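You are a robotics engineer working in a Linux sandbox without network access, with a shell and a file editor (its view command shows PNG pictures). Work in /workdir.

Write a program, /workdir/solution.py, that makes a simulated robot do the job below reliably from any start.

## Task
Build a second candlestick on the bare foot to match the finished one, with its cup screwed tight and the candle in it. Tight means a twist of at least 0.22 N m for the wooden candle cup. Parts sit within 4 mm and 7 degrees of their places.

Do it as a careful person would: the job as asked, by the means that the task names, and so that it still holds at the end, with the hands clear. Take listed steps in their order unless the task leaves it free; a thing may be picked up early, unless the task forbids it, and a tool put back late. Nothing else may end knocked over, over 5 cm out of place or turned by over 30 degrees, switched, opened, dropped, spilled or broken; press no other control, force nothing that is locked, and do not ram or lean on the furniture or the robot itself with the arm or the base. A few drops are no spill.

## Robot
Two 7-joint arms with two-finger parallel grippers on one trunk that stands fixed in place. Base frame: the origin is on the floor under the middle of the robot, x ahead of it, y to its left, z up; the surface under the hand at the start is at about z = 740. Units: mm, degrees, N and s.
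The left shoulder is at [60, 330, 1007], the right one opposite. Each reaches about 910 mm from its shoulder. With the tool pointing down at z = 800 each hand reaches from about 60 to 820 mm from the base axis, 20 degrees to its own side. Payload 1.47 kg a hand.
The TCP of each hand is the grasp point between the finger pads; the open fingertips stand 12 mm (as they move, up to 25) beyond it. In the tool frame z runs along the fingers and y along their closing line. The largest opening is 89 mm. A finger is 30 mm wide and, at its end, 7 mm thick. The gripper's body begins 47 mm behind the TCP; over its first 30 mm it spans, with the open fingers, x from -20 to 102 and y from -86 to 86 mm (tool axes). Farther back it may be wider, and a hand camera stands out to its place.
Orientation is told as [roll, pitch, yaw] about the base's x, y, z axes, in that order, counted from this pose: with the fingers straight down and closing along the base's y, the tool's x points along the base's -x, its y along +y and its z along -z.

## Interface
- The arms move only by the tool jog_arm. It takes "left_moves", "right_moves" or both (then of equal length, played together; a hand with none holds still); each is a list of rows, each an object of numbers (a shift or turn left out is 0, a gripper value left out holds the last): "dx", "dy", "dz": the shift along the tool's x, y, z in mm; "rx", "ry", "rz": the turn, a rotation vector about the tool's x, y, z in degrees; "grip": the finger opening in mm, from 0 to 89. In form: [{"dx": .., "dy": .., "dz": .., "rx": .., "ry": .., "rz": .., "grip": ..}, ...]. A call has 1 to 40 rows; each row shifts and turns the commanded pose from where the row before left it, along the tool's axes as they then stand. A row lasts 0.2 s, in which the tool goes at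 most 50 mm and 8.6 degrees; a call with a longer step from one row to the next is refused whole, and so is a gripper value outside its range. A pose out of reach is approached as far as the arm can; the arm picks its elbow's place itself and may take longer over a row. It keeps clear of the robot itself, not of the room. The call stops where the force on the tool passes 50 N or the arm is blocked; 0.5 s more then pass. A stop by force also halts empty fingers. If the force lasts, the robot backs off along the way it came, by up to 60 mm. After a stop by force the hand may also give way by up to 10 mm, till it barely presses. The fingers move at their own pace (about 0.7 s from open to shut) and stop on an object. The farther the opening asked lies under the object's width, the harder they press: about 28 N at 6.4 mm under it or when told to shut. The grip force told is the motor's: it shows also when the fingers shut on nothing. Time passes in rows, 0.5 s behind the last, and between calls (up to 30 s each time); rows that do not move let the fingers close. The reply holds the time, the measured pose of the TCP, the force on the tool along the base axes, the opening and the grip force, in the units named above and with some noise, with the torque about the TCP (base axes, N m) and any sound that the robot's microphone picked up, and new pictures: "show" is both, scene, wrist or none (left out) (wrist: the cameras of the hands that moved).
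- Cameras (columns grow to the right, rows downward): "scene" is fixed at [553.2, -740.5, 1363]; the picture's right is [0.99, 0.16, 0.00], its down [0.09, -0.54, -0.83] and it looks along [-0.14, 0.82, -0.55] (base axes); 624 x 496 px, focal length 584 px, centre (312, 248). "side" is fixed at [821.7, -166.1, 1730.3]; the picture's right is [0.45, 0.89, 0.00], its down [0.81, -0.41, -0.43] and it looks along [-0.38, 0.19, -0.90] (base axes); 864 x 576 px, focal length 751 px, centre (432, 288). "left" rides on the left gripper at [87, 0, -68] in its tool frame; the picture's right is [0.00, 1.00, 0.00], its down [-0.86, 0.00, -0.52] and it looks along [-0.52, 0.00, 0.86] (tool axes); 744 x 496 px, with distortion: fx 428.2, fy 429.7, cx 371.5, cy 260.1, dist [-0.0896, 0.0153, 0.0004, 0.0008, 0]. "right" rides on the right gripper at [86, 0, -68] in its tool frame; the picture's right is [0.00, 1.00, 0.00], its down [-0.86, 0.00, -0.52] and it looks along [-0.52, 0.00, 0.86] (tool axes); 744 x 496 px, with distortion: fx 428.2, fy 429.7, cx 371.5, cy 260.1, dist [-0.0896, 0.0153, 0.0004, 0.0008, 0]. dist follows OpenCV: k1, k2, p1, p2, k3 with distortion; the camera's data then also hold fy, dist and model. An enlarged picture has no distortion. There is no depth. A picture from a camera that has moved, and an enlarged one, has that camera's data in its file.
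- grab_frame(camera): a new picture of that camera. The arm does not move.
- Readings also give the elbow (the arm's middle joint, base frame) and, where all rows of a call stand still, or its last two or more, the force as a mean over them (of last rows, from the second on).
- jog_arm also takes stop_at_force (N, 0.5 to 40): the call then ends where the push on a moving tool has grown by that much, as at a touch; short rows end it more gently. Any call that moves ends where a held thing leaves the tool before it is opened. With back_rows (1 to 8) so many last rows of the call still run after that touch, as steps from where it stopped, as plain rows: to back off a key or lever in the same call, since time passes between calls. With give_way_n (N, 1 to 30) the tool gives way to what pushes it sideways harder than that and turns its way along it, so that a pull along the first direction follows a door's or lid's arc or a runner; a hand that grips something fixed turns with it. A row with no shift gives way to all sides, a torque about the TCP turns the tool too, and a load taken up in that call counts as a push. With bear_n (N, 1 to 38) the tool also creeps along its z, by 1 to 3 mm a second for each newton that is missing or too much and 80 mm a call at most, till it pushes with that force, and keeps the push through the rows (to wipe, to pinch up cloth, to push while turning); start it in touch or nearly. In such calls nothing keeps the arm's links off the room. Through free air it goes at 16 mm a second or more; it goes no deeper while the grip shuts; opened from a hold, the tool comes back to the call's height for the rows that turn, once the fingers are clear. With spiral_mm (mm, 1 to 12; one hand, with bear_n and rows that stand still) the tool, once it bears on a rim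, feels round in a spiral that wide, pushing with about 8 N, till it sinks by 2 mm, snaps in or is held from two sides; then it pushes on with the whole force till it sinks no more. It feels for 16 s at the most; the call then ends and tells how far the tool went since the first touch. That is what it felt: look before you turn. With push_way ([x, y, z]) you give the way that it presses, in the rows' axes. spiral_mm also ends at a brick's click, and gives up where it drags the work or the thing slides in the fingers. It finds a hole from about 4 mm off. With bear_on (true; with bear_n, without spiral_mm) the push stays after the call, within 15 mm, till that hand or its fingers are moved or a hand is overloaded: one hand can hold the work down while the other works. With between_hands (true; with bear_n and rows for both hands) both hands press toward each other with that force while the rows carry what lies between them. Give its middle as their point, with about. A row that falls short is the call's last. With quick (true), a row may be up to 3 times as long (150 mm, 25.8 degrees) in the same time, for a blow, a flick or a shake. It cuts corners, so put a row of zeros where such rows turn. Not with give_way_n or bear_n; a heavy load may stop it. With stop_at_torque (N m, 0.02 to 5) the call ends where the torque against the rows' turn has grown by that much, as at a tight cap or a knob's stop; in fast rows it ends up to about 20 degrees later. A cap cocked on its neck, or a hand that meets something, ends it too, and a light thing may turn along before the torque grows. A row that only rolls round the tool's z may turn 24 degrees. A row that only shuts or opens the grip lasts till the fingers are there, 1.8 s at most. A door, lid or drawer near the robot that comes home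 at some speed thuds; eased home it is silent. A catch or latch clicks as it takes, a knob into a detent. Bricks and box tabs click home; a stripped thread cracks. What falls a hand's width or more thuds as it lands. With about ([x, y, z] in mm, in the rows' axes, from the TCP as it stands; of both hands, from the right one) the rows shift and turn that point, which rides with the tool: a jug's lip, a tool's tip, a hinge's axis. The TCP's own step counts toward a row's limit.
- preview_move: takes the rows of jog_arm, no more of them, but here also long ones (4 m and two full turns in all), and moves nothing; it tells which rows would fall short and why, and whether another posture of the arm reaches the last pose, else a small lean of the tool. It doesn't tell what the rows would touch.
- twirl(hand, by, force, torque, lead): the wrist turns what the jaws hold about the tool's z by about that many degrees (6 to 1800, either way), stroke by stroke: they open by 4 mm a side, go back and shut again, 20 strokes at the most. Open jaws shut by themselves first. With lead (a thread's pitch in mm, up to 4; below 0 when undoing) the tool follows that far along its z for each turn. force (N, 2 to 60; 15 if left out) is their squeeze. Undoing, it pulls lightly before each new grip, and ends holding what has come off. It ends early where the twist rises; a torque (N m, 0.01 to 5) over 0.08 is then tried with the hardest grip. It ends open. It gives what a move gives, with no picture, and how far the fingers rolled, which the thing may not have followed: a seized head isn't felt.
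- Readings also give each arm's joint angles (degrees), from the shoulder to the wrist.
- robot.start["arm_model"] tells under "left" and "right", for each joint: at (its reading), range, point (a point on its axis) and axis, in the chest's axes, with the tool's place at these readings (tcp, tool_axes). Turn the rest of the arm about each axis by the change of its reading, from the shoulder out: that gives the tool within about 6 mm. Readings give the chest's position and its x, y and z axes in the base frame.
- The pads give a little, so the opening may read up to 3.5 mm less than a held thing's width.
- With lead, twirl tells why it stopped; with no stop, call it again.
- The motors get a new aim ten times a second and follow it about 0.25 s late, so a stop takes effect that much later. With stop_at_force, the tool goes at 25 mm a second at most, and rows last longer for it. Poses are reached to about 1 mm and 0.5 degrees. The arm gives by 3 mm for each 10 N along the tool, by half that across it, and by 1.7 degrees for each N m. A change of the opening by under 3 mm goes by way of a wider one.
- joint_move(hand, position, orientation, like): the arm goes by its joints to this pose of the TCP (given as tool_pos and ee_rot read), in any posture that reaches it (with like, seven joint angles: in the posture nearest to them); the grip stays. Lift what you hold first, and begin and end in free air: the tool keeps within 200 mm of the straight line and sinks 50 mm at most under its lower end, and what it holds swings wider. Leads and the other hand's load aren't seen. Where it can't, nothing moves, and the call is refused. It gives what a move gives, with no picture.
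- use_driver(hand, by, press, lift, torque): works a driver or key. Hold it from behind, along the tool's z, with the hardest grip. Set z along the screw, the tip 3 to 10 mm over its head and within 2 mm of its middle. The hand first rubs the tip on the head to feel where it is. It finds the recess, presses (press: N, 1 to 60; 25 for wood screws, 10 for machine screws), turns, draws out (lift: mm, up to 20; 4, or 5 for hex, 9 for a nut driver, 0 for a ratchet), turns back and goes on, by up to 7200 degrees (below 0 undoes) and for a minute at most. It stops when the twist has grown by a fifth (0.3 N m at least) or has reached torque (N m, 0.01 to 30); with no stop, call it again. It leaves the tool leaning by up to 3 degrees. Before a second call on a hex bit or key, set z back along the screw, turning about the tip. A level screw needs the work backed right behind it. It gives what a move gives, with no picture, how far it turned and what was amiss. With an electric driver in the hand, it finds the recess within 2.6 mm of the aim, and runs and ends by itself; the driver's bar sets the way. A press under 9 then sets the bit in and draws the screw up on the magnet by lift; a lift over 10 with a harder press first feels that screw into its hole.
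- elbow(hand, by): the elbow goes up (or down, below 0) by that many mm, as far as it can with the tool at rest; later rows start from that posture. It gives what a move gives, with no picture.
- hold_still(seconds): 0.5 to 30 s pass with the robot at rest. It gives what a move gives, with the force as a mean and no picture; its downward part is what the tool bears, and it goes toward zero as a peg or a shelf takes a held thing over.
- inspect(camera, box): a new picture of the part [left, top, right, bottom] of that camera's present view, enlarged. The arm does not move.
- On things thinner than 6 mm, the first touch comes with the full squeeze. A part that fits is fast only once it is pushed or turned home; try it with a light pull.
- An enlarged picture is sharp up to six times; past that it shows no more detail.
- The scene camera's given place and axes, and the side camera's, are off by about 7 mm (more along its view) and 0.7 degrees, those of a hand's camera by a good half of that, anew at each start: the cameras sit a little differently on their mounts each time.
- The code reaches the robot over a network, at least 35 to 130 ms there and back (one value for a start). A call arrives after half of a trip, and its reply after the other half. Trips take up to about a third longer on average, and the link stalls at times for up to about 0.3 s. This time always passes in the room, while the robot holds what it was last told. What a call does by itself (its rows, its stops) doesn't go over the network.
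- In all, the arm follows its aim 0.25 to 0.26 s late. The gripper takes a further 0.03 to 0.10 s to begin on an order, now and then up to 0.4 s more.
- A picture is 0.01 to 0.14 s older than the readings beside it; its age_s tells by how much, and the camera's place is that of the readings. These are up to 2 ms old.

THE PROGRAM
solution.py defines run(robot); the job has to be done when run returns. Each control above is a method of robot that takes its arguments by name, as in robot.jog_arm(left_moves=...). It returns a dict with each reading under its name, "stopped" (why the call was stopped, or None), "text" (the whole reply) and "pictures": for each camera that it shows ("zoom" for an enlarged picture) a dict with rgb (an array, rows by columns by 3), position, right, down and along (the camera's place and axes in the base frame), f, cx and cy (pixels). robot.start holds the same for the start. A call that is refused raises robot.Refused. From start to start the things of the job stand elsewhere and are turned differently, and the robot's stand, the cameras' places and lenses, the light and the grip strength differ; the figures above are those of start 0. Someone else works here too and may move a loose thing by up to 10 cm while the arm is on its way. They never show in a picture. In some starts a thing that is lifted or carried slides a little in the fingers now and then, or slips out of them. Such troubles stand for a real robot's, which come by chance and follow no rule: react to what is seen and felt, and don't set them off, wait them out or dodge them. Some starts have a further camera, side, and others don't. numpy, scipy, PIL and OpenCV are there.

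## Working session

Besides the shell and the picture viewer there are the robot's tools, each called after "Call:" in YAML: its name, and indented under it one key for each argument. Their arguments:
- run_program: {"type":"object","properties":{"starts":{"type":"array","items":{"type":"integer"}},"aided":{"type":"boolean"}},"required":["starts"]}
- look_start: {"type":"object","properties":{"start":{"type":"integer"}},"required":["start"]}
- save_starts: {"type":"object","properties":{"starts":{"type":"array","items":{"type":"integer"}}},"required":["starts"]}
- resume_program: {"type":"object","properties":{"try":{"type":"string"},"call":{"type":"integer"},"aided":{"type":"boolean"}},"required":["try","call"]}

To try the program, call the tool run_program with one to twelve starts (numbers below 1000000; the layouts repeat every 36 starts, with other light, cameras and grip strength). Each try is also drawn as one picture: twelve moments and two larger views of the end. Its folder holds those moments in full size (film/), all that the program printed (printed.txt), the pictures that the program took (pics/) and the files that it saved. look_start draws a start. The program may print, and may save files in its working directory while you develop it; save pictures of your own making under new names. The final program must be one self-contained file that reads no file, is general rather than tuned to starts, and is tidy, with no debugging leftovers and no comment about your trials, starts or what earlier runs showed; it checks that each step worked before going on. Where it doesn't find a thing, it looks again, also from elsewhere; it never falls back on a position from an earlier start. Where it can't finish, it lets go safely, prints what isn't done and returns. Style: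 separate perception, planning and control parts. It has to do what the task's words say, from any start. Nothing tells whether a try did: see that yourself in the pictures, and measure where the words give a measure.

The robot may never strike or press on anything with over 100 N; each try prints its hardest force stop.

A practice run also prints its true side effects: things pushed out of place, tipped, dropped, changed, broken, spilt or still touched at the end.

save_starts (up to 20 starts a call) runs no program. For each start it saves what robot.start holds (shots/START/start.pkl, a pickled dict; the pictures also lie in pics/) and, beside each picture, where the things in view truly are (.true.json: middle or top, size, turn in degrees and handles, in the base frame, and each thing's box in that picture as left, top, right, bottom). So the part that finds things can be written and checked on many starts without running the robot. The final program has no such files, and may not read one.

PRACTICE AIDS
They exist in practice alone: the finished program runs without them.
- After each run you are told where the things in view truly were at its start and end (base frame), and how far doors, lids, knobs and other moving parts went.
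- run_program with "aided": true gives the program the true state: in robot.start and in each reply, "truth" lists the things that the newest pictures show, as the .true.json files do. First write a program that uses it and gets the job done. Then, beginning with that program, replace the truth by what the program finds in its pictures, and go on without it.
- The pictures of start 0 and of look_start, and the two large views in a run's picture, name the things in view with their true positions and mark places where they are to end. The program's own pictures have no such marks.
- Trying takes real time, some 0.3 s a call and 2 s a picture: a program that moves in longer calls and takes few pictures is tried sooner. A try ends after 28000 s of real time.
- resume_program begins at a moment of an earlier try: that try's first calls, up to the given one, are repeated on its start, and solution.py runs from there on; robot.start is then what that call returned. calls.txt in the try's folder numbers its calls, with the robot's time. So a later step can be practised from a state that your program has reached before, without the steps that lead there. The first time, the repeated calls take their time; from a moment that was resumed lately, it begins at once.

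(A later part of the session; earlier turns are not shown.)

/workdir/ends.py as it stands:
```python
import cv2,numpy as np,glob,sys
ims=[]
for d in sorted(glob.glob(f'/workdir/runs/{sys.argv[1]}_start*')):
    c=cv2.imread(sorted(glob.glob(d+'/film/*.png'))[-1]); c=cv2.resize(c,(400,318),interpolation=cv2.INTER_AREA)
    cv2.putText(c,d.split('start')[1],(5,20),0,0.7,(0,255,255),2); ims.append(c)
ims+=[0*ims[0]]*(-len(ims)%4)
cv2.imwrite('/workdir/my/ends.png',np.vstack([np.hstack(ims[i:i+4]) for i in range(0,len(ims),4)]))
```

View /workdir/runs/033_start3004/film.png

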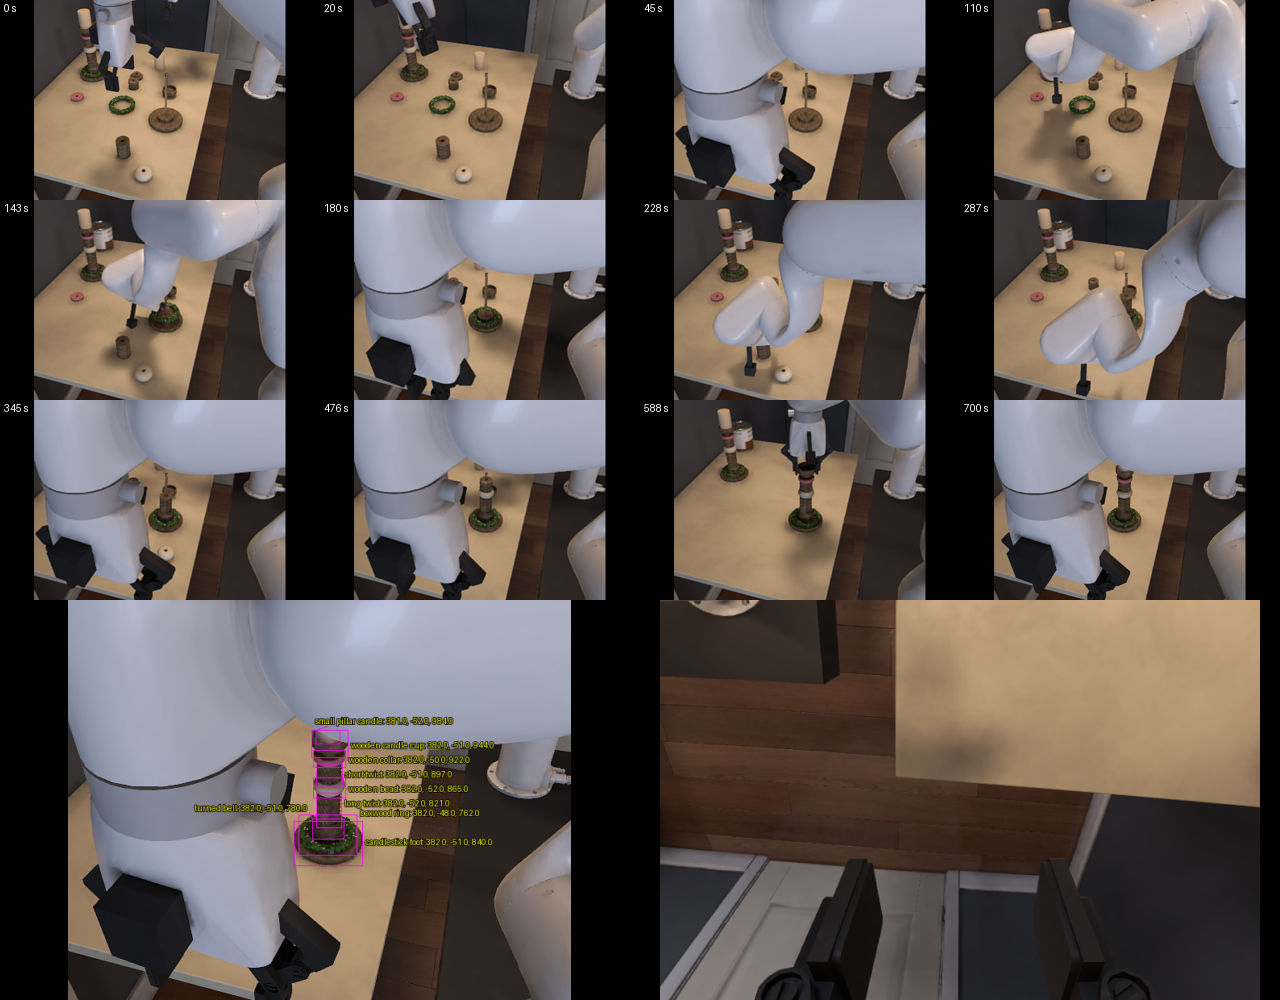

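Call:
run_program:
  starts: [4024,4025,4026,4027,4028,4029,4030,4031,4032,4033,4034,4035]

```text
start 4024: the program ran to its end; ended at 734 s after 528 calls; force stops 0; side effects: none; picture: runs/034_start4024/film.png
truly, at the start (base frame, mm): candlestick foot middle [538.0, 109.0, 840.0], turned -41.0 degrees; boxwood ring middle [627.0, 294.0, 748.0], turned -14.0 degrees; turned bell middle [672.0, -30.0, 750.0], turned 138.0 degrees; long twist middle [692.0, 64.0, 771.0], turned 178.0 degrees; wooden bead middle [484.0, 246.0, 753.0], turned 166.0 degrees; short twist middle [623.0, -194.0, 759.0], turned -98.0 degrees; wooden collar middle [644.0, 416.0, 746.0], turned -90.0 degrees; small pillar candle middle [509.0, -163.0, 777.0], turned -165.0 degrees; wooden candle cup middle [743.0, -130.0, 756.0], turned -143.0 degrees
truly, at the end (base frame, mm): candlestick foot middle [538.0, 110.0, 840.0], turned -42.0 degrees; boxwood ring middle [538.0, 110.0, 762.0], turned -4.0 degrees; turned bell middle [538.0, 111.0, 780.0], turned 153.0 degrees; long twist middle [538.0, 110.0, 821.0], turned -158.0 degrees; wooden bead middle [539.0, 110.0, 865.0], turned 145.0 degrees; short twist middle [538.0, 110.0, 897.0], turned -68.0 degrees; wooden collar middle [539.0, 110.0, 922.0], turned -141.0 degrees; small pillar candle middle [537.0, 110.0, 984.0], turned -152.0 degrees; wooden candle cup middle [538.0, 110.0, 944.0], turned -125.0 degrees
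Setback: the ring slipped out of the left hand.
Setback: the candle slipped out of the left hand.

start 4025: the program ran to its end; ended at 632 s after 407 calls; force stops 0; side effects: none; picture: runs/034_start4025/film.png
truly, at the start (base frame, mm): candlestick foot middle [748.0, 158.0, 840.0], turned 84.0 degrees; boxwood ring middle [574.0, 247.0, 748.0], turned 110.0 degrees; turned bell middle [511.0, -108.0, 750.0], turned -37.0 degrees; long twist middle [492.0, 385.0, 771.0], turned 137.0 degrees; wooden bead middle [596.0, -18.0, 753.0], turned -52.0 degrees; short twist middle [597.0, 78.0, 759.0], turned 78.0 degrees; wooden collar middle [402.0, -24.0, 746.0], turned 16.0 degrees; small pillar candle middle [631.0, -289.0, 777.0], turned 169.0 degrees; wooden candle cup middle [672.0, -104.0, 756.0], turned 7.0 degrees; finished candlestick middle [848.0, -50.0, 881.0], turned -90.0 degrees; wood stain tin middle [918.0, -290.0, 799.0], turned -70.0 degrees
truly, at the end (base frame, mm): candlestick foot middle [710.0, 169.0, 840.0], turned 80.0 degrees; boxwood ring middle [710.0, 171.0, 762.0], turned 93.0 degrees; turned bell middle [710.0, 169.0, 780.0], turned 9.0 degrees; long twist middle [710.0, 169.0, 821.0], turned 93.0 degrees; wooden bead middle [710.0, 169.0, 865.0], turned -37.0 degrees; short twist middle [710.0, 169.0, 897.0], turned 83.0 degrees; wooden collar middle [710.0, 169.0, 922.0], turned 24.0 degrees; small pillar candle middle [711.0, 169.0, 984.0], turned -131.0 degrees; wooden candle cup middle [710.0, 169.0, 944.0], turned -52.0 degrees

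start 4026: the program ran to its end; ended at 633 s after 450 calls; force stops 0; side effects: none; picture: runs/034_start4026/film.png
truly, at the start (base frame, mm): candlestick foot middle [438.0, -97.0, 840.0], turned -142.0 degrees; boxwood ring middle [742.0, 138.0, 748.0], turned 92.0 degrees; turned bell middle [431.0, -231.0, 750.0], turned -81.0 degrees; long twist middle [401.0, 252.0, 771.0], turned -122.0 degrees; wooden bead middle [527.0, 121.0, 753.0], turned -118.0 degrees; short twist middle [712.0, -191.0, 759.0], turned -68.0 degrees; wooden collar middle [534.0, 225.0, 746.0], turned -23.0 degrees; small pillar candle middle [659.0, -261.0, 777.0], turned 164.0 degrees; wooden candle cup middle [457.0, -357.0, 756.0], turned -64.0 degrees
truly, at the end (base frame, mm): candlestick foot middle [439.0, -96.0, 840.0], turned -140.0 degrees; boxwood ring middle [439.0, -96.0, 762.0], turned 43.0 degrees; turned bell middle [438.0, -96.0, 780.0], turned -55.0 degrees; long twist middle [439.0, -97.0, 821.0], turned -161.0 degrees; wooden bead middle [439.0, -96.0, 865.0], turned -146.0 degrees; short twist middle [439.0, -96.0, 897.0], turned -37.0 degrees; wooden collar middle [439.0, -96.0, 922.0], turned -70.0 degrees; small pillar candle middle [438.0, -97.0, 984.0], turned -156.0 degrees; wooden candle cup middle [439.0, -96.0, 944.0], turned -75.0 degrees
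Setback: the right hand did not get hold of the long twist.

start 4027: the program ran to its end; ended at 654 s after 462 calls; force stops 0; side effects: none; picture: runs/034_start4027/film.png
truly, at the start (base frame, mm): candlestick foot middle [679.0, -89.0, 840.0], turned -99.0 degrees; boxwood ring middle [798.0, 157.0, 748.0], turned 94.0 degrees; turned bell middle [536.0, 72.0, 750.0], turned -135.0 degrees; long twist middle [689.0, 145.0, 771.0], turned 166.0 degrees; wooden bead middle [621.0, 73.0, 753.0], turned -174.0 degrees; short twist middle [882.0, -44.0, 759.0], turned 135.0 degrees; wooden collar middle [609.0, 173.0, 746.0], turned -114.0 degrees; small pillar candle middle [758.0, -292.0, 777.0], turned -12.0 degrees; wooden candle cup middle [667.0, -283.0, 756.0], turned 49.0 degrees
truly, at the end (base frame, mm): candlestick foot middle [638.0, -82.0, 840.0], turned -101.0 degrees; boxwood ring middle [638.0, -82.0, 762.0], turned 63.0 degrees; turned bell middle [637.0, -82.0, 780.0], turned -152.0 degrees; long twist middle [638.0, -82.0, 821.0], turned 125.0 degrees; wooden bead middle [638.0, -82.0, 865.0], turned 165.0 degrees; short twist middle [638.0, -82.0, 897.0], turned 173.0 degrees; wooden collar middle [638.0, -82.0, 922.0], turned -151.0 degrees; small pillar candle middle [638.0, -83.0, 984.0], turned 12.0 degrees; wooden candle cup middle [638.0, -82.0, 944.0], turned 65.0 degrees
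Setback: the ring slipped out of the left hand.

start 4028: the program ran to its end; ended at 698 s after 463 calls; force stops 0; side effects: none; picture: runs/034_start4028/film.png
truly, at the start (base frame, mm): candlestick foot middle [698.0, 155.0, 840.0], turned 170.0 degrees; boxwood ring middle [511.0, 100.0, 748.0], turned 161.0 degrees; turned bell middle [627.0, -367.0, 750.0], turned 91.0 degrees; long twist middle [584.0, -272.0, 771.0], turned 76.0 degrees; wooden bead middle [494.0, -186.0, 753.0], turned -98.0 degrees; short twist middle [412.0, -198.0, 759.0], turned 149.0 degrees; wooden collar middle [634.0, -176.0, 746.0], turned -101.0 degrees; small pillar candle middle [609.0, -78.0, 777.0], turned -71.0 degrees; wooden candle cup middle [532.0, -368.0, 756.0], turned 17.0 degrees
truly, at the end (base frame, mm): candlestick foot middle [689.0, 151.0, 840.0], turned 144.0 degrees; boxwood ring middle [688.0, 152.0, 762.0], turned 135.0 degrees; turned bell middle [689.0, 151.0, 780.0], turned 105.0 degrees; long twist middle [689.0, 151.0, 821.0], turned 109.0 degrees; wooden bead middle [690.0, 151.0, 865.0], turned -75.0 degrees; short twist middle [689.0, 151.0, 897.0], turned -177.0 degrees; wooden collar middle [689.0, 151.0, 922.0], turned -75.0 degrees; small pillar candle middle [689.0, 150.0, 984.0], turned -50.0 degrees; wooden candle cup middle [689.0, 151.0, 944.0], turned 148.0 degrees
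Setback: the collar is not where it was.

start 4029: the program ran to its end; ended at 676 s after 477 calls; force stops 0; side effects: none; picture: runs/034_start4029/film.png
truly, at the start (base frame, mm): candlestick foot middle [676.0, -27.0, 840.0], turned 52.0 degrees; boxwood ring middle [579.0, 277.0, 748.0], turned -29.0 degrees; turned bell middle [635.0, -202.0, 750.0], turned -13.0 degrees; long twist middle [619.0, 104.0, 771.0], turned -152.0 degrees; wooden bead middle [540.0, 34.0, 753.0], turned -8.0 degrees; short twist middle [507.0, -182.0, 759.0], turned -163.0 degrees; wooden collar middle [725.0, 214.0, 746.0], turned -100.0 degrees; small pillar candle middle [712.0, -281.0, 777.0], turned -19.0 degrees; wooden candle cup middle [453.0, 59.0, 756.0], turned -124.0 degrees
truly, at the end (base frame, mm): candlestick foot middle [596.0, -62.0, 840.0], turned 22.0 degrees; boxwood ring middle [598.0, -61.0, 762.0], turned -77.0 degrees; turned bell middle [597.0, -62.0, 780.0], turned -4.0 degrees; long twist middle [597.0, -61.0, 821.0], turned 168.0 degrees; wooden bead middle [596.0, -62.0, 865.0], turned -34.0 degrees; short twist middle [596.0, -61.0, 897.0], turned 166.0 degrees; wooden collar middle [596.0, -61.0, 922.0], turned -168.0 degrees; small pillar candle middle [596.0, -62.0, 984.0], turned 1.0 degrees; wooden candle cup middle [596.0, -62.0, 944.0], turned 140.0 degrees
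Setback: the left hand met something.

start 4030: the program ran to its end; ended at 557 s after 371 calls; force stops 0; side effects: none; picture: runs/034_start4030/film.png
truly, at the start (base frame, mm): candlestick foot middle [291.0, 39.0, 840.0], turned -25.0 degrees; boxwood ring middle [595.0, 172.0, 748.0], turned 50.0 degrees; turned bell middle [277.0, -330.0, 750.0], turned 21.0 degrees; long twist middle [288.0, 237.0, 771.0], turned 11.0 degrees; wooden bead middle [434.0, 115.0, 753.0], turned 67.0 degrees; short twist middle [470.0, -19.0, 759.0], turned -114.0 degrees; wooden collar middle [354.0, 327.0, 746.0], turned 38.0 degrees; small pillar candle middle [612.0, 15.0, 777.0], turned 172.0 degrees; wooden candle cup middle [505.0, -252.0, 756.0], turned -89.0 degrees; finished candlestick middle [698.0, -100.0, 881.0], turned -90.0 degrees; wood stain tin middle [768.0, -340.0, 799.0], turned -70.0 degrees
truly, at the end (base frame, mm): candlestick foot middle [293.0, 42.0, 840.0], turned -31.0 degrees; boxwood ring middle [293.0, 43.0, 762.0], turned -8.0 degrees; turned bell middle [293.0, 41.0, 780.0], turned 36.0 degrees; long twist middle [293.0, 42.0, 821.0], turned -25.0 degrees; wooden bead middle [292.0, 42.0, 865.0], turned 41.0 degrees; short twist middle [292.0, 42.0, 897.0], turned -89.0 degrees; wooden collar middle [293.0, 42.0, 922.0], turned 14.0 degrees; small pillar candle middle [293.0, 42.0, 984.0], turned 143.0 degrees; wooden candle cup middle [293.0, 42.0, 944.0], turned -29.0 degrees

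start 4031: the program ran to its end; ended at 562 s after 395 calls; force stops 0; side effects: none; picture: runs/034_start4031/film.png
truly, at the start (base frame, mm): candlestick foot middle [669.0, -19.0, 840.0], turned -109.0 degrees; boxwood ring middle [508.0, -3.0, 748.0], turned -148.0 degrees; turned bell middle [720.0, -315.0, 750.0], turned 22.0 degrees; long twist middle [801.0, 128.0, 771.0], turned 74.0 degrees; wooden bead middle [596.0, 330.0, 753.0], turned -72.0 degrees; short twist middle [712.0, 115.0, 759.0], turned 23.0 degrees; wooden collar middle [522.0, 153.0, 746.0], turned 179.0 degrees; small pillar candle middle [795.0, -152.0, 777.0], turned -75.0 degrees; wooden candle cup middle [640.0, -158.0, 756.0], turned 173.0 degrees
truly, at the end (base frame, mm): candlestick foot middle [649.0, -26.0, 840.0], turned -113.0 degrees; boxwood ring middle [648.0, -24.0, 762.0], turned -154.0 degrees; turned bell middle [649.0, -25.0, 780.0], turned 39.0 degrees; long twist middle [649.0, -25.0, 821.0], turned 49.0 degrees; wooden bead middle [649.0, -25.0, 865.0], turned -96.0 degrees; short twist middle [649.0, -25.0, 897.0], turned 9.0 degrees; wooden collar middle [649.0, -25.0, 922.0], turned 153.0 degrees; small pillar candle middle [649.0, -26.0, 984.0], turned -55.0 degrees; wooden candle cup middle [649.0, -26.0, 944.0], turned -166.0 degrees

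start 4032: the program ran to its end; ended at 657 s after 461 calls; force stops 0; side effects: none; picture: runs/034_start4032/film.png
truly, at the start (base frame, mm): candlestick foot middle [596.0, 72.0, 840.0], turned 93.0 degrees; boxwood ring middle [798.0, 161.0, 748.0], turned -39.0 degrees; turned bell middle [426.0, -200.0, 750.0], turned -64.0 degrees; long twist middle [387.0, 185.0, 771.0], turned 81.0 degrees; wooden bead middle [508.0, 250.0, 753.0], turned -7.0 degrees; short twist middle [576.0, -104.0, 759.0], turned -95.0 degrees; wooden collar middle [470.0, 105.0, 746.0], turned 114.0 degrees; small pillar candle middle [728.0, -6.0, 777.0], turned 127.0 degrees; wooden candle cup middle [595.0, 188.0, 756.0], turned -14.0 degrees
truly, at the end (base frame, mm): candlestick foot middle [599.0, 73.0, 840.0], turned 91.0 degrees; boxwood ring middle [602.0, 73.0, 762.0], turned -80.0 degrees; turned bell middle [598.0, 73.0, 780.0], turned -26.0 degrees; long twist middle [598.0, 73.0, 821.0], turned 58.0 degrees; wooden bead middle [598.0, 73.0, 865.0], turned -29.0 degrees; short twist middle [598.0, 73.0, 897.0], turned -78.0 degrees; wooden collar middle [599.0, 73.0, 922.0], turned 124.0 degrees; small pillar candle middle [599.0, 72.0, 984.0], turned 147.0 degrees; wooden candle cup middle [599.0, 73.0, 944.0], turned -30.0 degrees
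Setback: the right hand did not get hold of the collar.

start 4033: the program ran to its end; ended at 700 s after 468 calls; force stops 0; side effects: none; picture: runs/034_start4033/film.png
truly, at the start (base frame, mm): candlestick foot middle [633.0, 52.0, 840.0], turned 35.0 degrees; boxwood ring middle [387.0, -73.0, 748.0], turned -116.0 degrees; turned bell middle [451.0, -363.0, 750.0], turned -66.0 degrees; long twist middle [508.0, 42.0, 771.0], turned -20.0 degrees; wooden bead middle [556.0, 248.0, 753.0], turned -32.0 degrees; short twist middle [633.0, -155.0, 759.0], turned 159.0 degrees; wooden collar middle [378.0, 39.0, 746.0], turned -169.0 degrees; small pillar candle middle [428.0, -268.0, 777.0], turned 30.0 degrees; wooden candle cup middle [324.0, -189.0, 756.0], turned 92.0 degrees; finished candlestick middle [748.0, -150.0, 881.0], turned -90.0 degrees
truly, at the end (base frame, mm): candlestick foot middle [644.0, 42.0, 840.0], turned 1.0 degrees; boxwood ring middle [647.0, 40.0, 762.0], turned 61.0 degrees; turned bell middle [644.0, 41.0, 780.0], turned -81.0 degrees; long twist middle [645.0, 42.0, 821.0], turned -54.0 degrees; wooden bead middle [645.0, 41.0, 865.0], turned -96.0 degrees; short twist middle [645.0, 41.0, 897.0], turned 150.0 degrees; wooden collar middle [644.0, 41.0, 922.0], turned 171.0 degrees; small pillar candle middle [645.0, 41.0, 984.0], turned 79.0 degrees; wooden candle cup middle [644.0, 42.0, 944.0], turned 24.0 degrees
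Setback: the ring slipped out of the left hand.

start 4034: the program ran to its end; ended at 568 s after 391 calls; force stops 0; side effects: none; picture: runs/034_start4034/film.png
truly, at the start (base frame, mm): candlestick foot middle [669.0, 156.0, 840.0], turned 40.0 degrees; boxwood ring middle [862.0, 243.0, 748.0], turned 18.0 degrees; turned bell middle [605.0, -56.0, 750.0], turned 56.0 degrees; long twist middle [695.0, 318.0, 771.0], turned -113.0 degrees; wooden bead middle [688.0, -81.0, 753.0], turned -72.0 degrees; short twist middle [823.0, 82.0, 759.0], turned -135.0 degrees; wooden collar middle [686.0, 415.0, 746.0], turned 125.0 degrees; small pillar candle middle [825.0, -74.0, 777.0], turned -25.0 degrees; wooden candle cup middle [618.0, -197.0, 756.0], turned -170.0 degrees
truly, at the end (base frame, mm): candlestick foot middle [670.0, 157.0, 840.0], turned 38.0 degrees; boxwood ring middle [670.0, 157.0, 762.0], turned -4.0 degrees; turned bell middle [670.0, 158.0, 780.0], turned 73.0 degrees; long twist middle [670.0, 157.0, 821.0], turned -126.0 degrees; wooden bead middle [669.0, 157.0, 865.0], turned -44.0 degrees; short twist middle [670.0, 157.0, 897.0], turned -118.0 degrees; wooden collar middle [669.0, 157.0, 922.0], turned 102.0 degrees; small pillar candle middle [670.0, 158.0, 984.0], turned -5.0 degrees; wooden candle cup middle [670.0, 157.0, 944.0], turned -155.0 degrees

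start 4035: the program ran to its end; ended at 617 s after 411 calls; force stops 0; side effects: none; picture: runs/034_start4035/film.png
truly, at the start (base frame, mm): candlestick foot middle [461.0, -101.0, 840.0], turned -122.0 degrees; boxwood ring middle [729.0, 123.0, 748.0], turned 119.0 degrees; turned bell middle [457.0, -253.0, 750.0], turned 37.0 degrees; long twist middle [685.0, 270.0, 771.0], turned -117.0 degrees; wooden bead middle [429.0, 317.0, 753.0], turned 113.0 degrees; short twist middle [738.0, -227.0, 759.0], turned 158.0 degrees; wooden collar middle [516.0, 79.0, 746.0], turned 63.0 degrees; small pillar candle middle [629.0, -71.0, 777.0], turned -179.0 degrees; wooden candle cup middle [625.0, -251.0, 756.0], turned 129.0 degrees
truly, at the end (base frame, mm): candlestick foot middle [474.0, -104.0, 840.0], turned -138.0 degrees; boxwood ring middle [475.0, -104.0, 762.0], turned 73.0 degrees; turned bell middle [474.0, -103.0, 780.0], turned 40.0 degrees; long twist middle [474.0, -104.0, 821.0], turned 166.0 degrees; wooden bead middle [474.0, -104.0, 865.0], turned 37.0 degrees; short twist middle [475.0, -104.0, 897.0], turned 152.0 degrees; wooden collar middle [475.0, -104.0, 922.0], turned 30.0 degrees; small pillar candle middle [474.0, -103.0, 984.0], turned 162.0 degrees; wooden candle cup middle [474.0, -104.0, 944.0], turned 89.0 degrees
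```

```bash
cd /workdir; md5sum solution.py runs/034_start4029/solution.py; cp solution.py my/solution_034.py; ls runs/034_start4029; ls runs/034_start4029/pics | wc -l; python ends.py 034; sed -n 1,5p runs/034_start4029/calls.txt | cut -c1-250; grep -n -i "stop" runs/034_start4029/calls.txt | head -60 | cut -c1-200
```

```text
0e08d415c65af17c2915f4be35d04e0b  solution.py
0e08d415c65af17c2915f4be35d04e0b  runs/034_start4029/solution.py
calls.txt
film
film.png
pics
printed.txt
solution.py
134
1 0.8 s jog_arm
2 1.9 s jog_arm
3 2.7 s jog_arm
4 4.8 s jog_arm
5 6.2 s joint_move
```

View /workdir/my/ends.png

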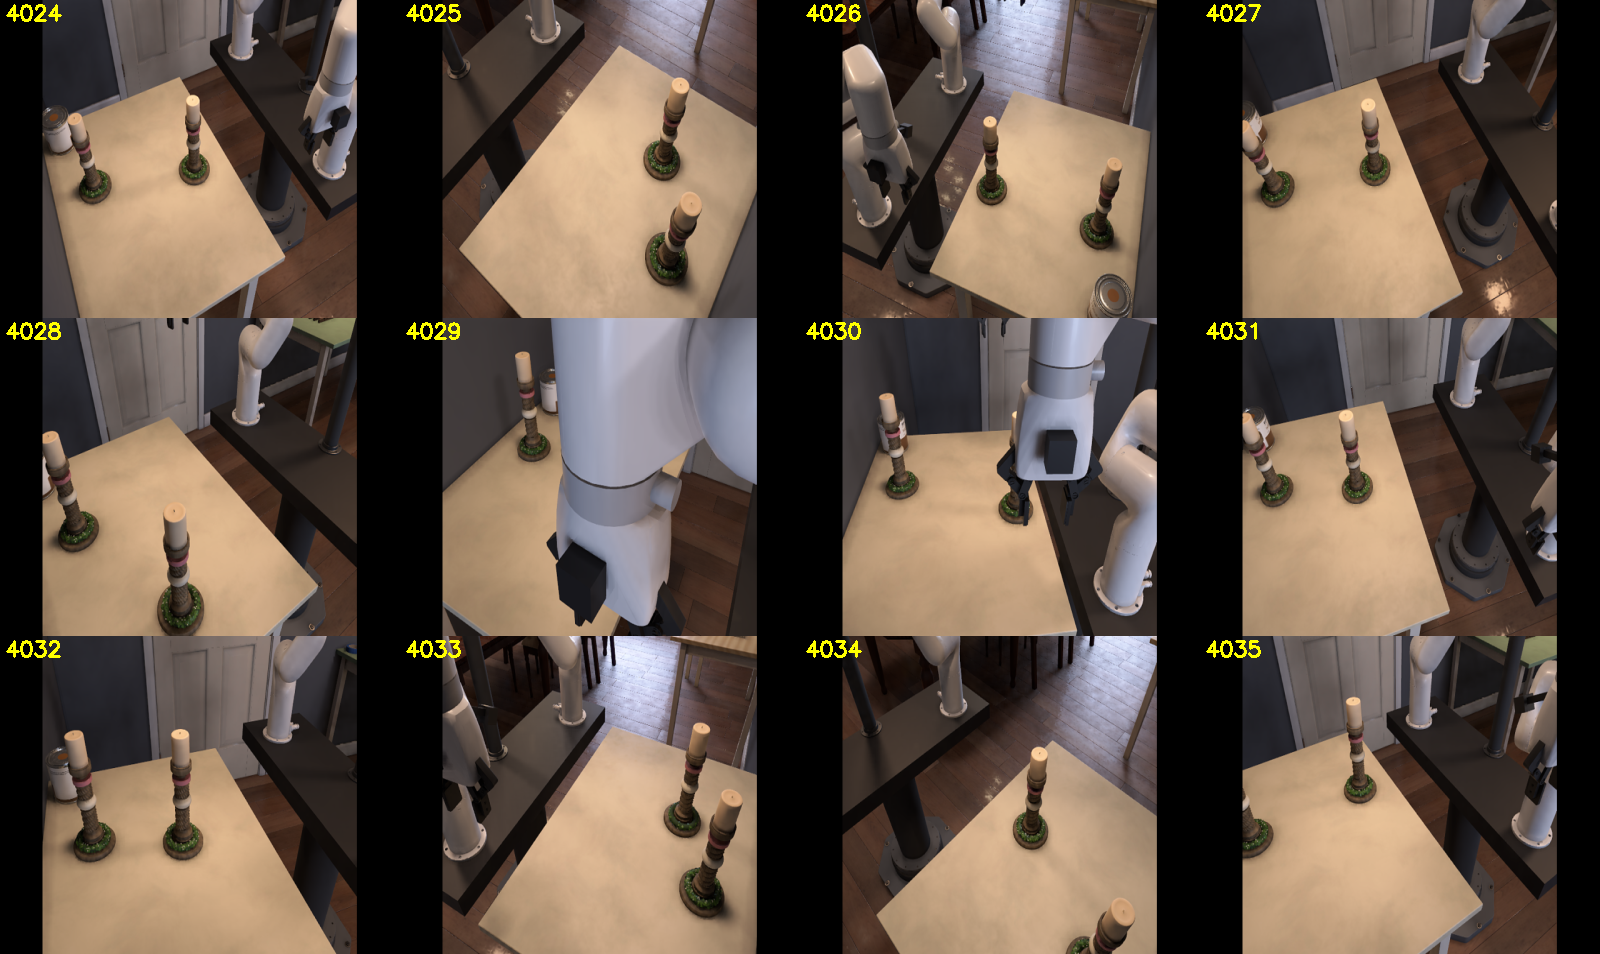

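View /workdir/runs/034_start4029/film.png

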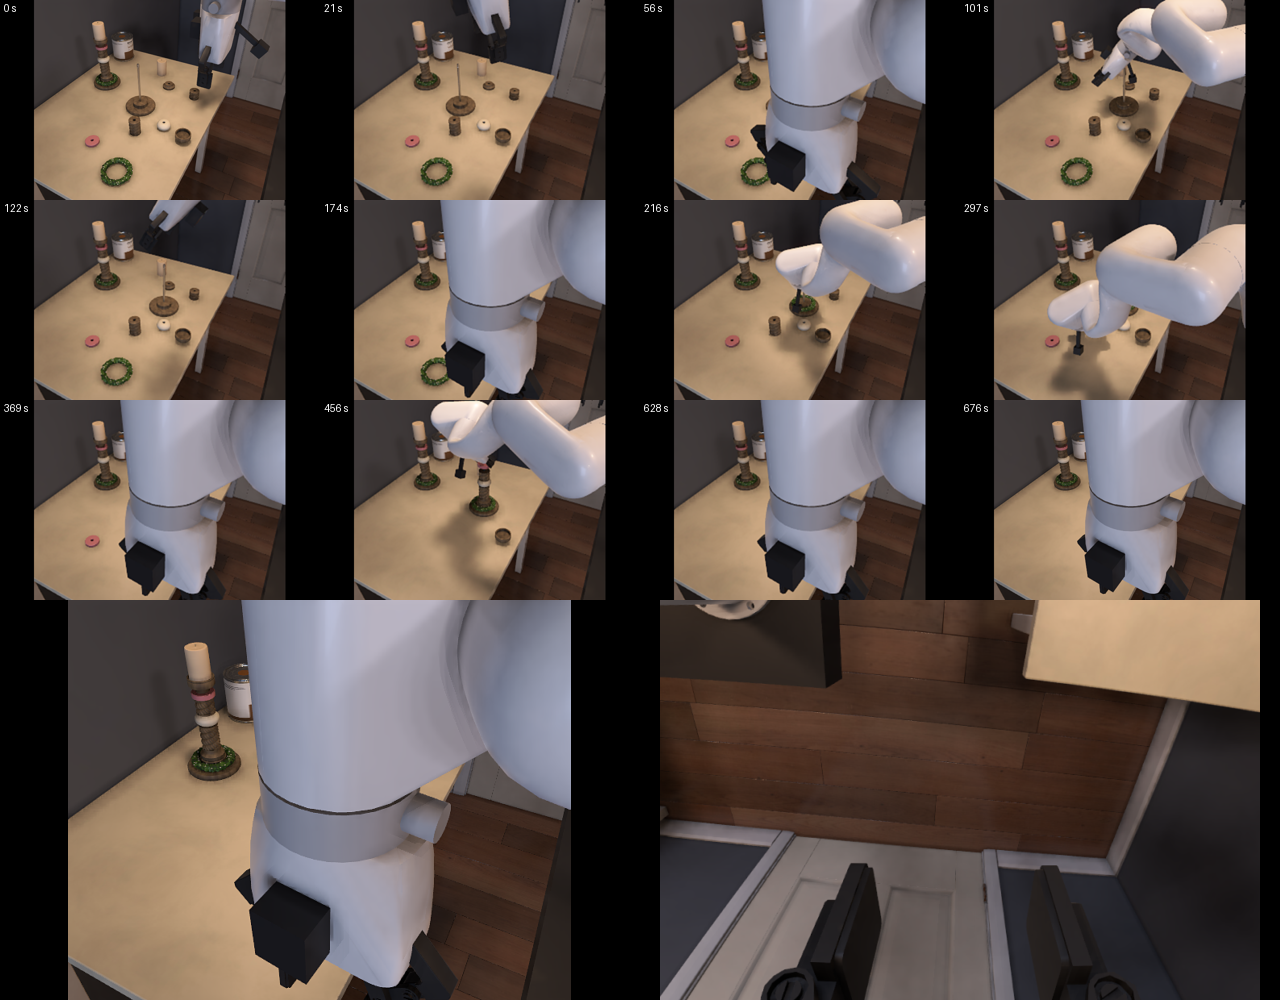

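```bash
cd /workdir; sed -n 55,75p runs/034_start4029/calls.txt | cut -c1-200; ls runs/034_start4029/pics | head -50 | tr '\n' ' '; ls runs/034_start4029/film; for s in 4026 4032; do echo; ls runs/034_start$s/pics | grep png | tr '\n' ' '; done
```

```text
55 60.0 s grab_frame
56 61.6 s joint_move
57 63.3 s joint_move
58 64.4 s hold_still
59 64.4 s grab_frame
60 66.1 s joint_move
61 67.8 s joint_move
62 69.5 s joint_move
63 90.2 s jog_arm
64 91.4 s joint_move
65 93.4 s joint_move
66 94.6 s joint_move
67 100.7 s jog_arm
68 101.7 s jog_arm
69 104.4 s jog_arm
70 105.2 s jog_arm
71 106.4 s joint_move
72 107.6 s joint_move
73 108.8 s joint_move
74 108.8 s grab_frame
75 108.8 s grab_frame
000_left.json 000_left.png 000_right.json 000_right.png 000_scene.json 000_scene.png 000_side.json 000_side.png 015_scene.json 015_scene.png 016_side.json 016_side.png 021_left.json 021_left.png 026_left.json 026_left.png 031_left.json 031_left.png 036_left.json 036_left.png 040_left.json 040_left.png 050_right.json 050_right.png 055_right.json 055_right.png 060_right.json 060_right.png 064_right.json 064_right.png 069_right.json 069_right.png 088_scene.json 088_scene.png 089_side.json 089_side.png 094_left.json 094_left.png 099_left.json 099_left.png 104_left.json 104_left.png 108_left.json 108_left.png 113_left.json 113_left.png 122_right.json 122_right.png 127_right.json 127_right.png 00_0s.png
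01_21s.png
02_56s.png
03_101s.png
04_122s.png
05_174s.png
06_216s.png
07_297s.png
08_369s.png
09_456s.png
10_628s.png
11_676s.png

000_left.png 000_right.png 000_scene.png 000_side.png 014_scene.png 015_side.png 020_left.png 025_left.png 030_left.png 035_left.png 039_left.png 049_right.png 054_right.png 059_right.png 064_right.png 068_right.png 083_left.png 086_left.png 095_left.png 109_left.png 123_right.png 126_right.png 135_right.png 153_right.png 162_right.png 165_right.png 174_scene.png 175_side.png 180_left.png 184_left.png 189_left.png 193_left.png 197_left.png 206_right.png 211_right.png 215_right.png 219_right.png 224_right.png 235_left.png 238_left.png 247_left.png 258_left.png 266_left.png 269_left.png 276_left.png 286_left.png 298_right.png 301_right.png 310_right.png 320_right.png 331_left.png 334_left.png 343_left.png 352_left.png 363_right.png 366_right.png 374_right.png 388_right.png 404_left.png 416_left.png 426_left.png 438_left.png 445_left.png 456_left.png 471_right.png 474_right.png 481_right.png 490_right.png 
000_left.png 000_right.png 000_scene.png 000_side.png 012_scene.png 013_side.png 018_left.png 023_left.png 028_left.png 033_left.png 037_left.png 047_right.png 052_right.png 057_right.png 062_right.png 066_right.png 081_left.png 084_left.png 096_left.png 110_left.png 122_left.png 126_left.png 134_left.png 145_left.png 159_right.png 162_right.png 170_right.png 183_right.png 194_right.png 197_right.png 205_right.png 216_right.png 229_left.png 232_left.png 243_left.png 256_left.png 269_right.png 272_right.png 287_scene.png 288_side.png 293_left.png 297_left.png 301_left.png 306_left.png 310_left.png 318_right.png 323_right.png 327_right.png 331_right.png 335_right.png 347_right.png 350_right.png 360_right.png 373_right.png 386_left.png 389_left.png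 399_left.png 408_left.png 420_left.png 427_left.png 440_left.png 451_left.png 459_left.png 465_left.png 482_right.png 485_right.png 492_right.png 504_right.png 
```

```bash
cd /workdir; cat > t_m.py <<'EOF'
import cv2,numpy as np,sys
ims=[]
for f in sys.argv[2:]:
    im=cv2.imread(f); im=(255*(im/255)**0.8).astype('u1'); im=cv2.resize(im,(520,380),interpolation=cv2.INTER_AREA)
    cv2.putText(im,f.split('start')[1],(5,20),0,0.6,(0,255,255),2); ims.append(im)
ims+=[0*ims[0]]*(-len(ims)%3)
cv2.imwrite(sys.argv[1],np.vstack([np.hstack(ims[i:i+3]) for i in range(0,len(ims),3)]))
EOF
a=runs/034_start4029; python t_m.py my/m1.png $a/pics/015_scene.png $a/film/03_101s.png $a/pics/088_scene.png $a/pics/016_side.png $a/pics/089_side.png $a/pics/069_right.png
a=runs/034_start4026/pics; b=runs/034_start4032/pics; python t_m.py my/m2.png $a/014_scene.png $a/162_right.png $a/165_right.png $a/174_scene.png $a/015_side.png $a/175_side.png $b/012_scene.png $b/269_right.png $b/272_right.png $b/287_scene.png $b/013_side.png $b/288_side.png
```

```text
(no output)
```

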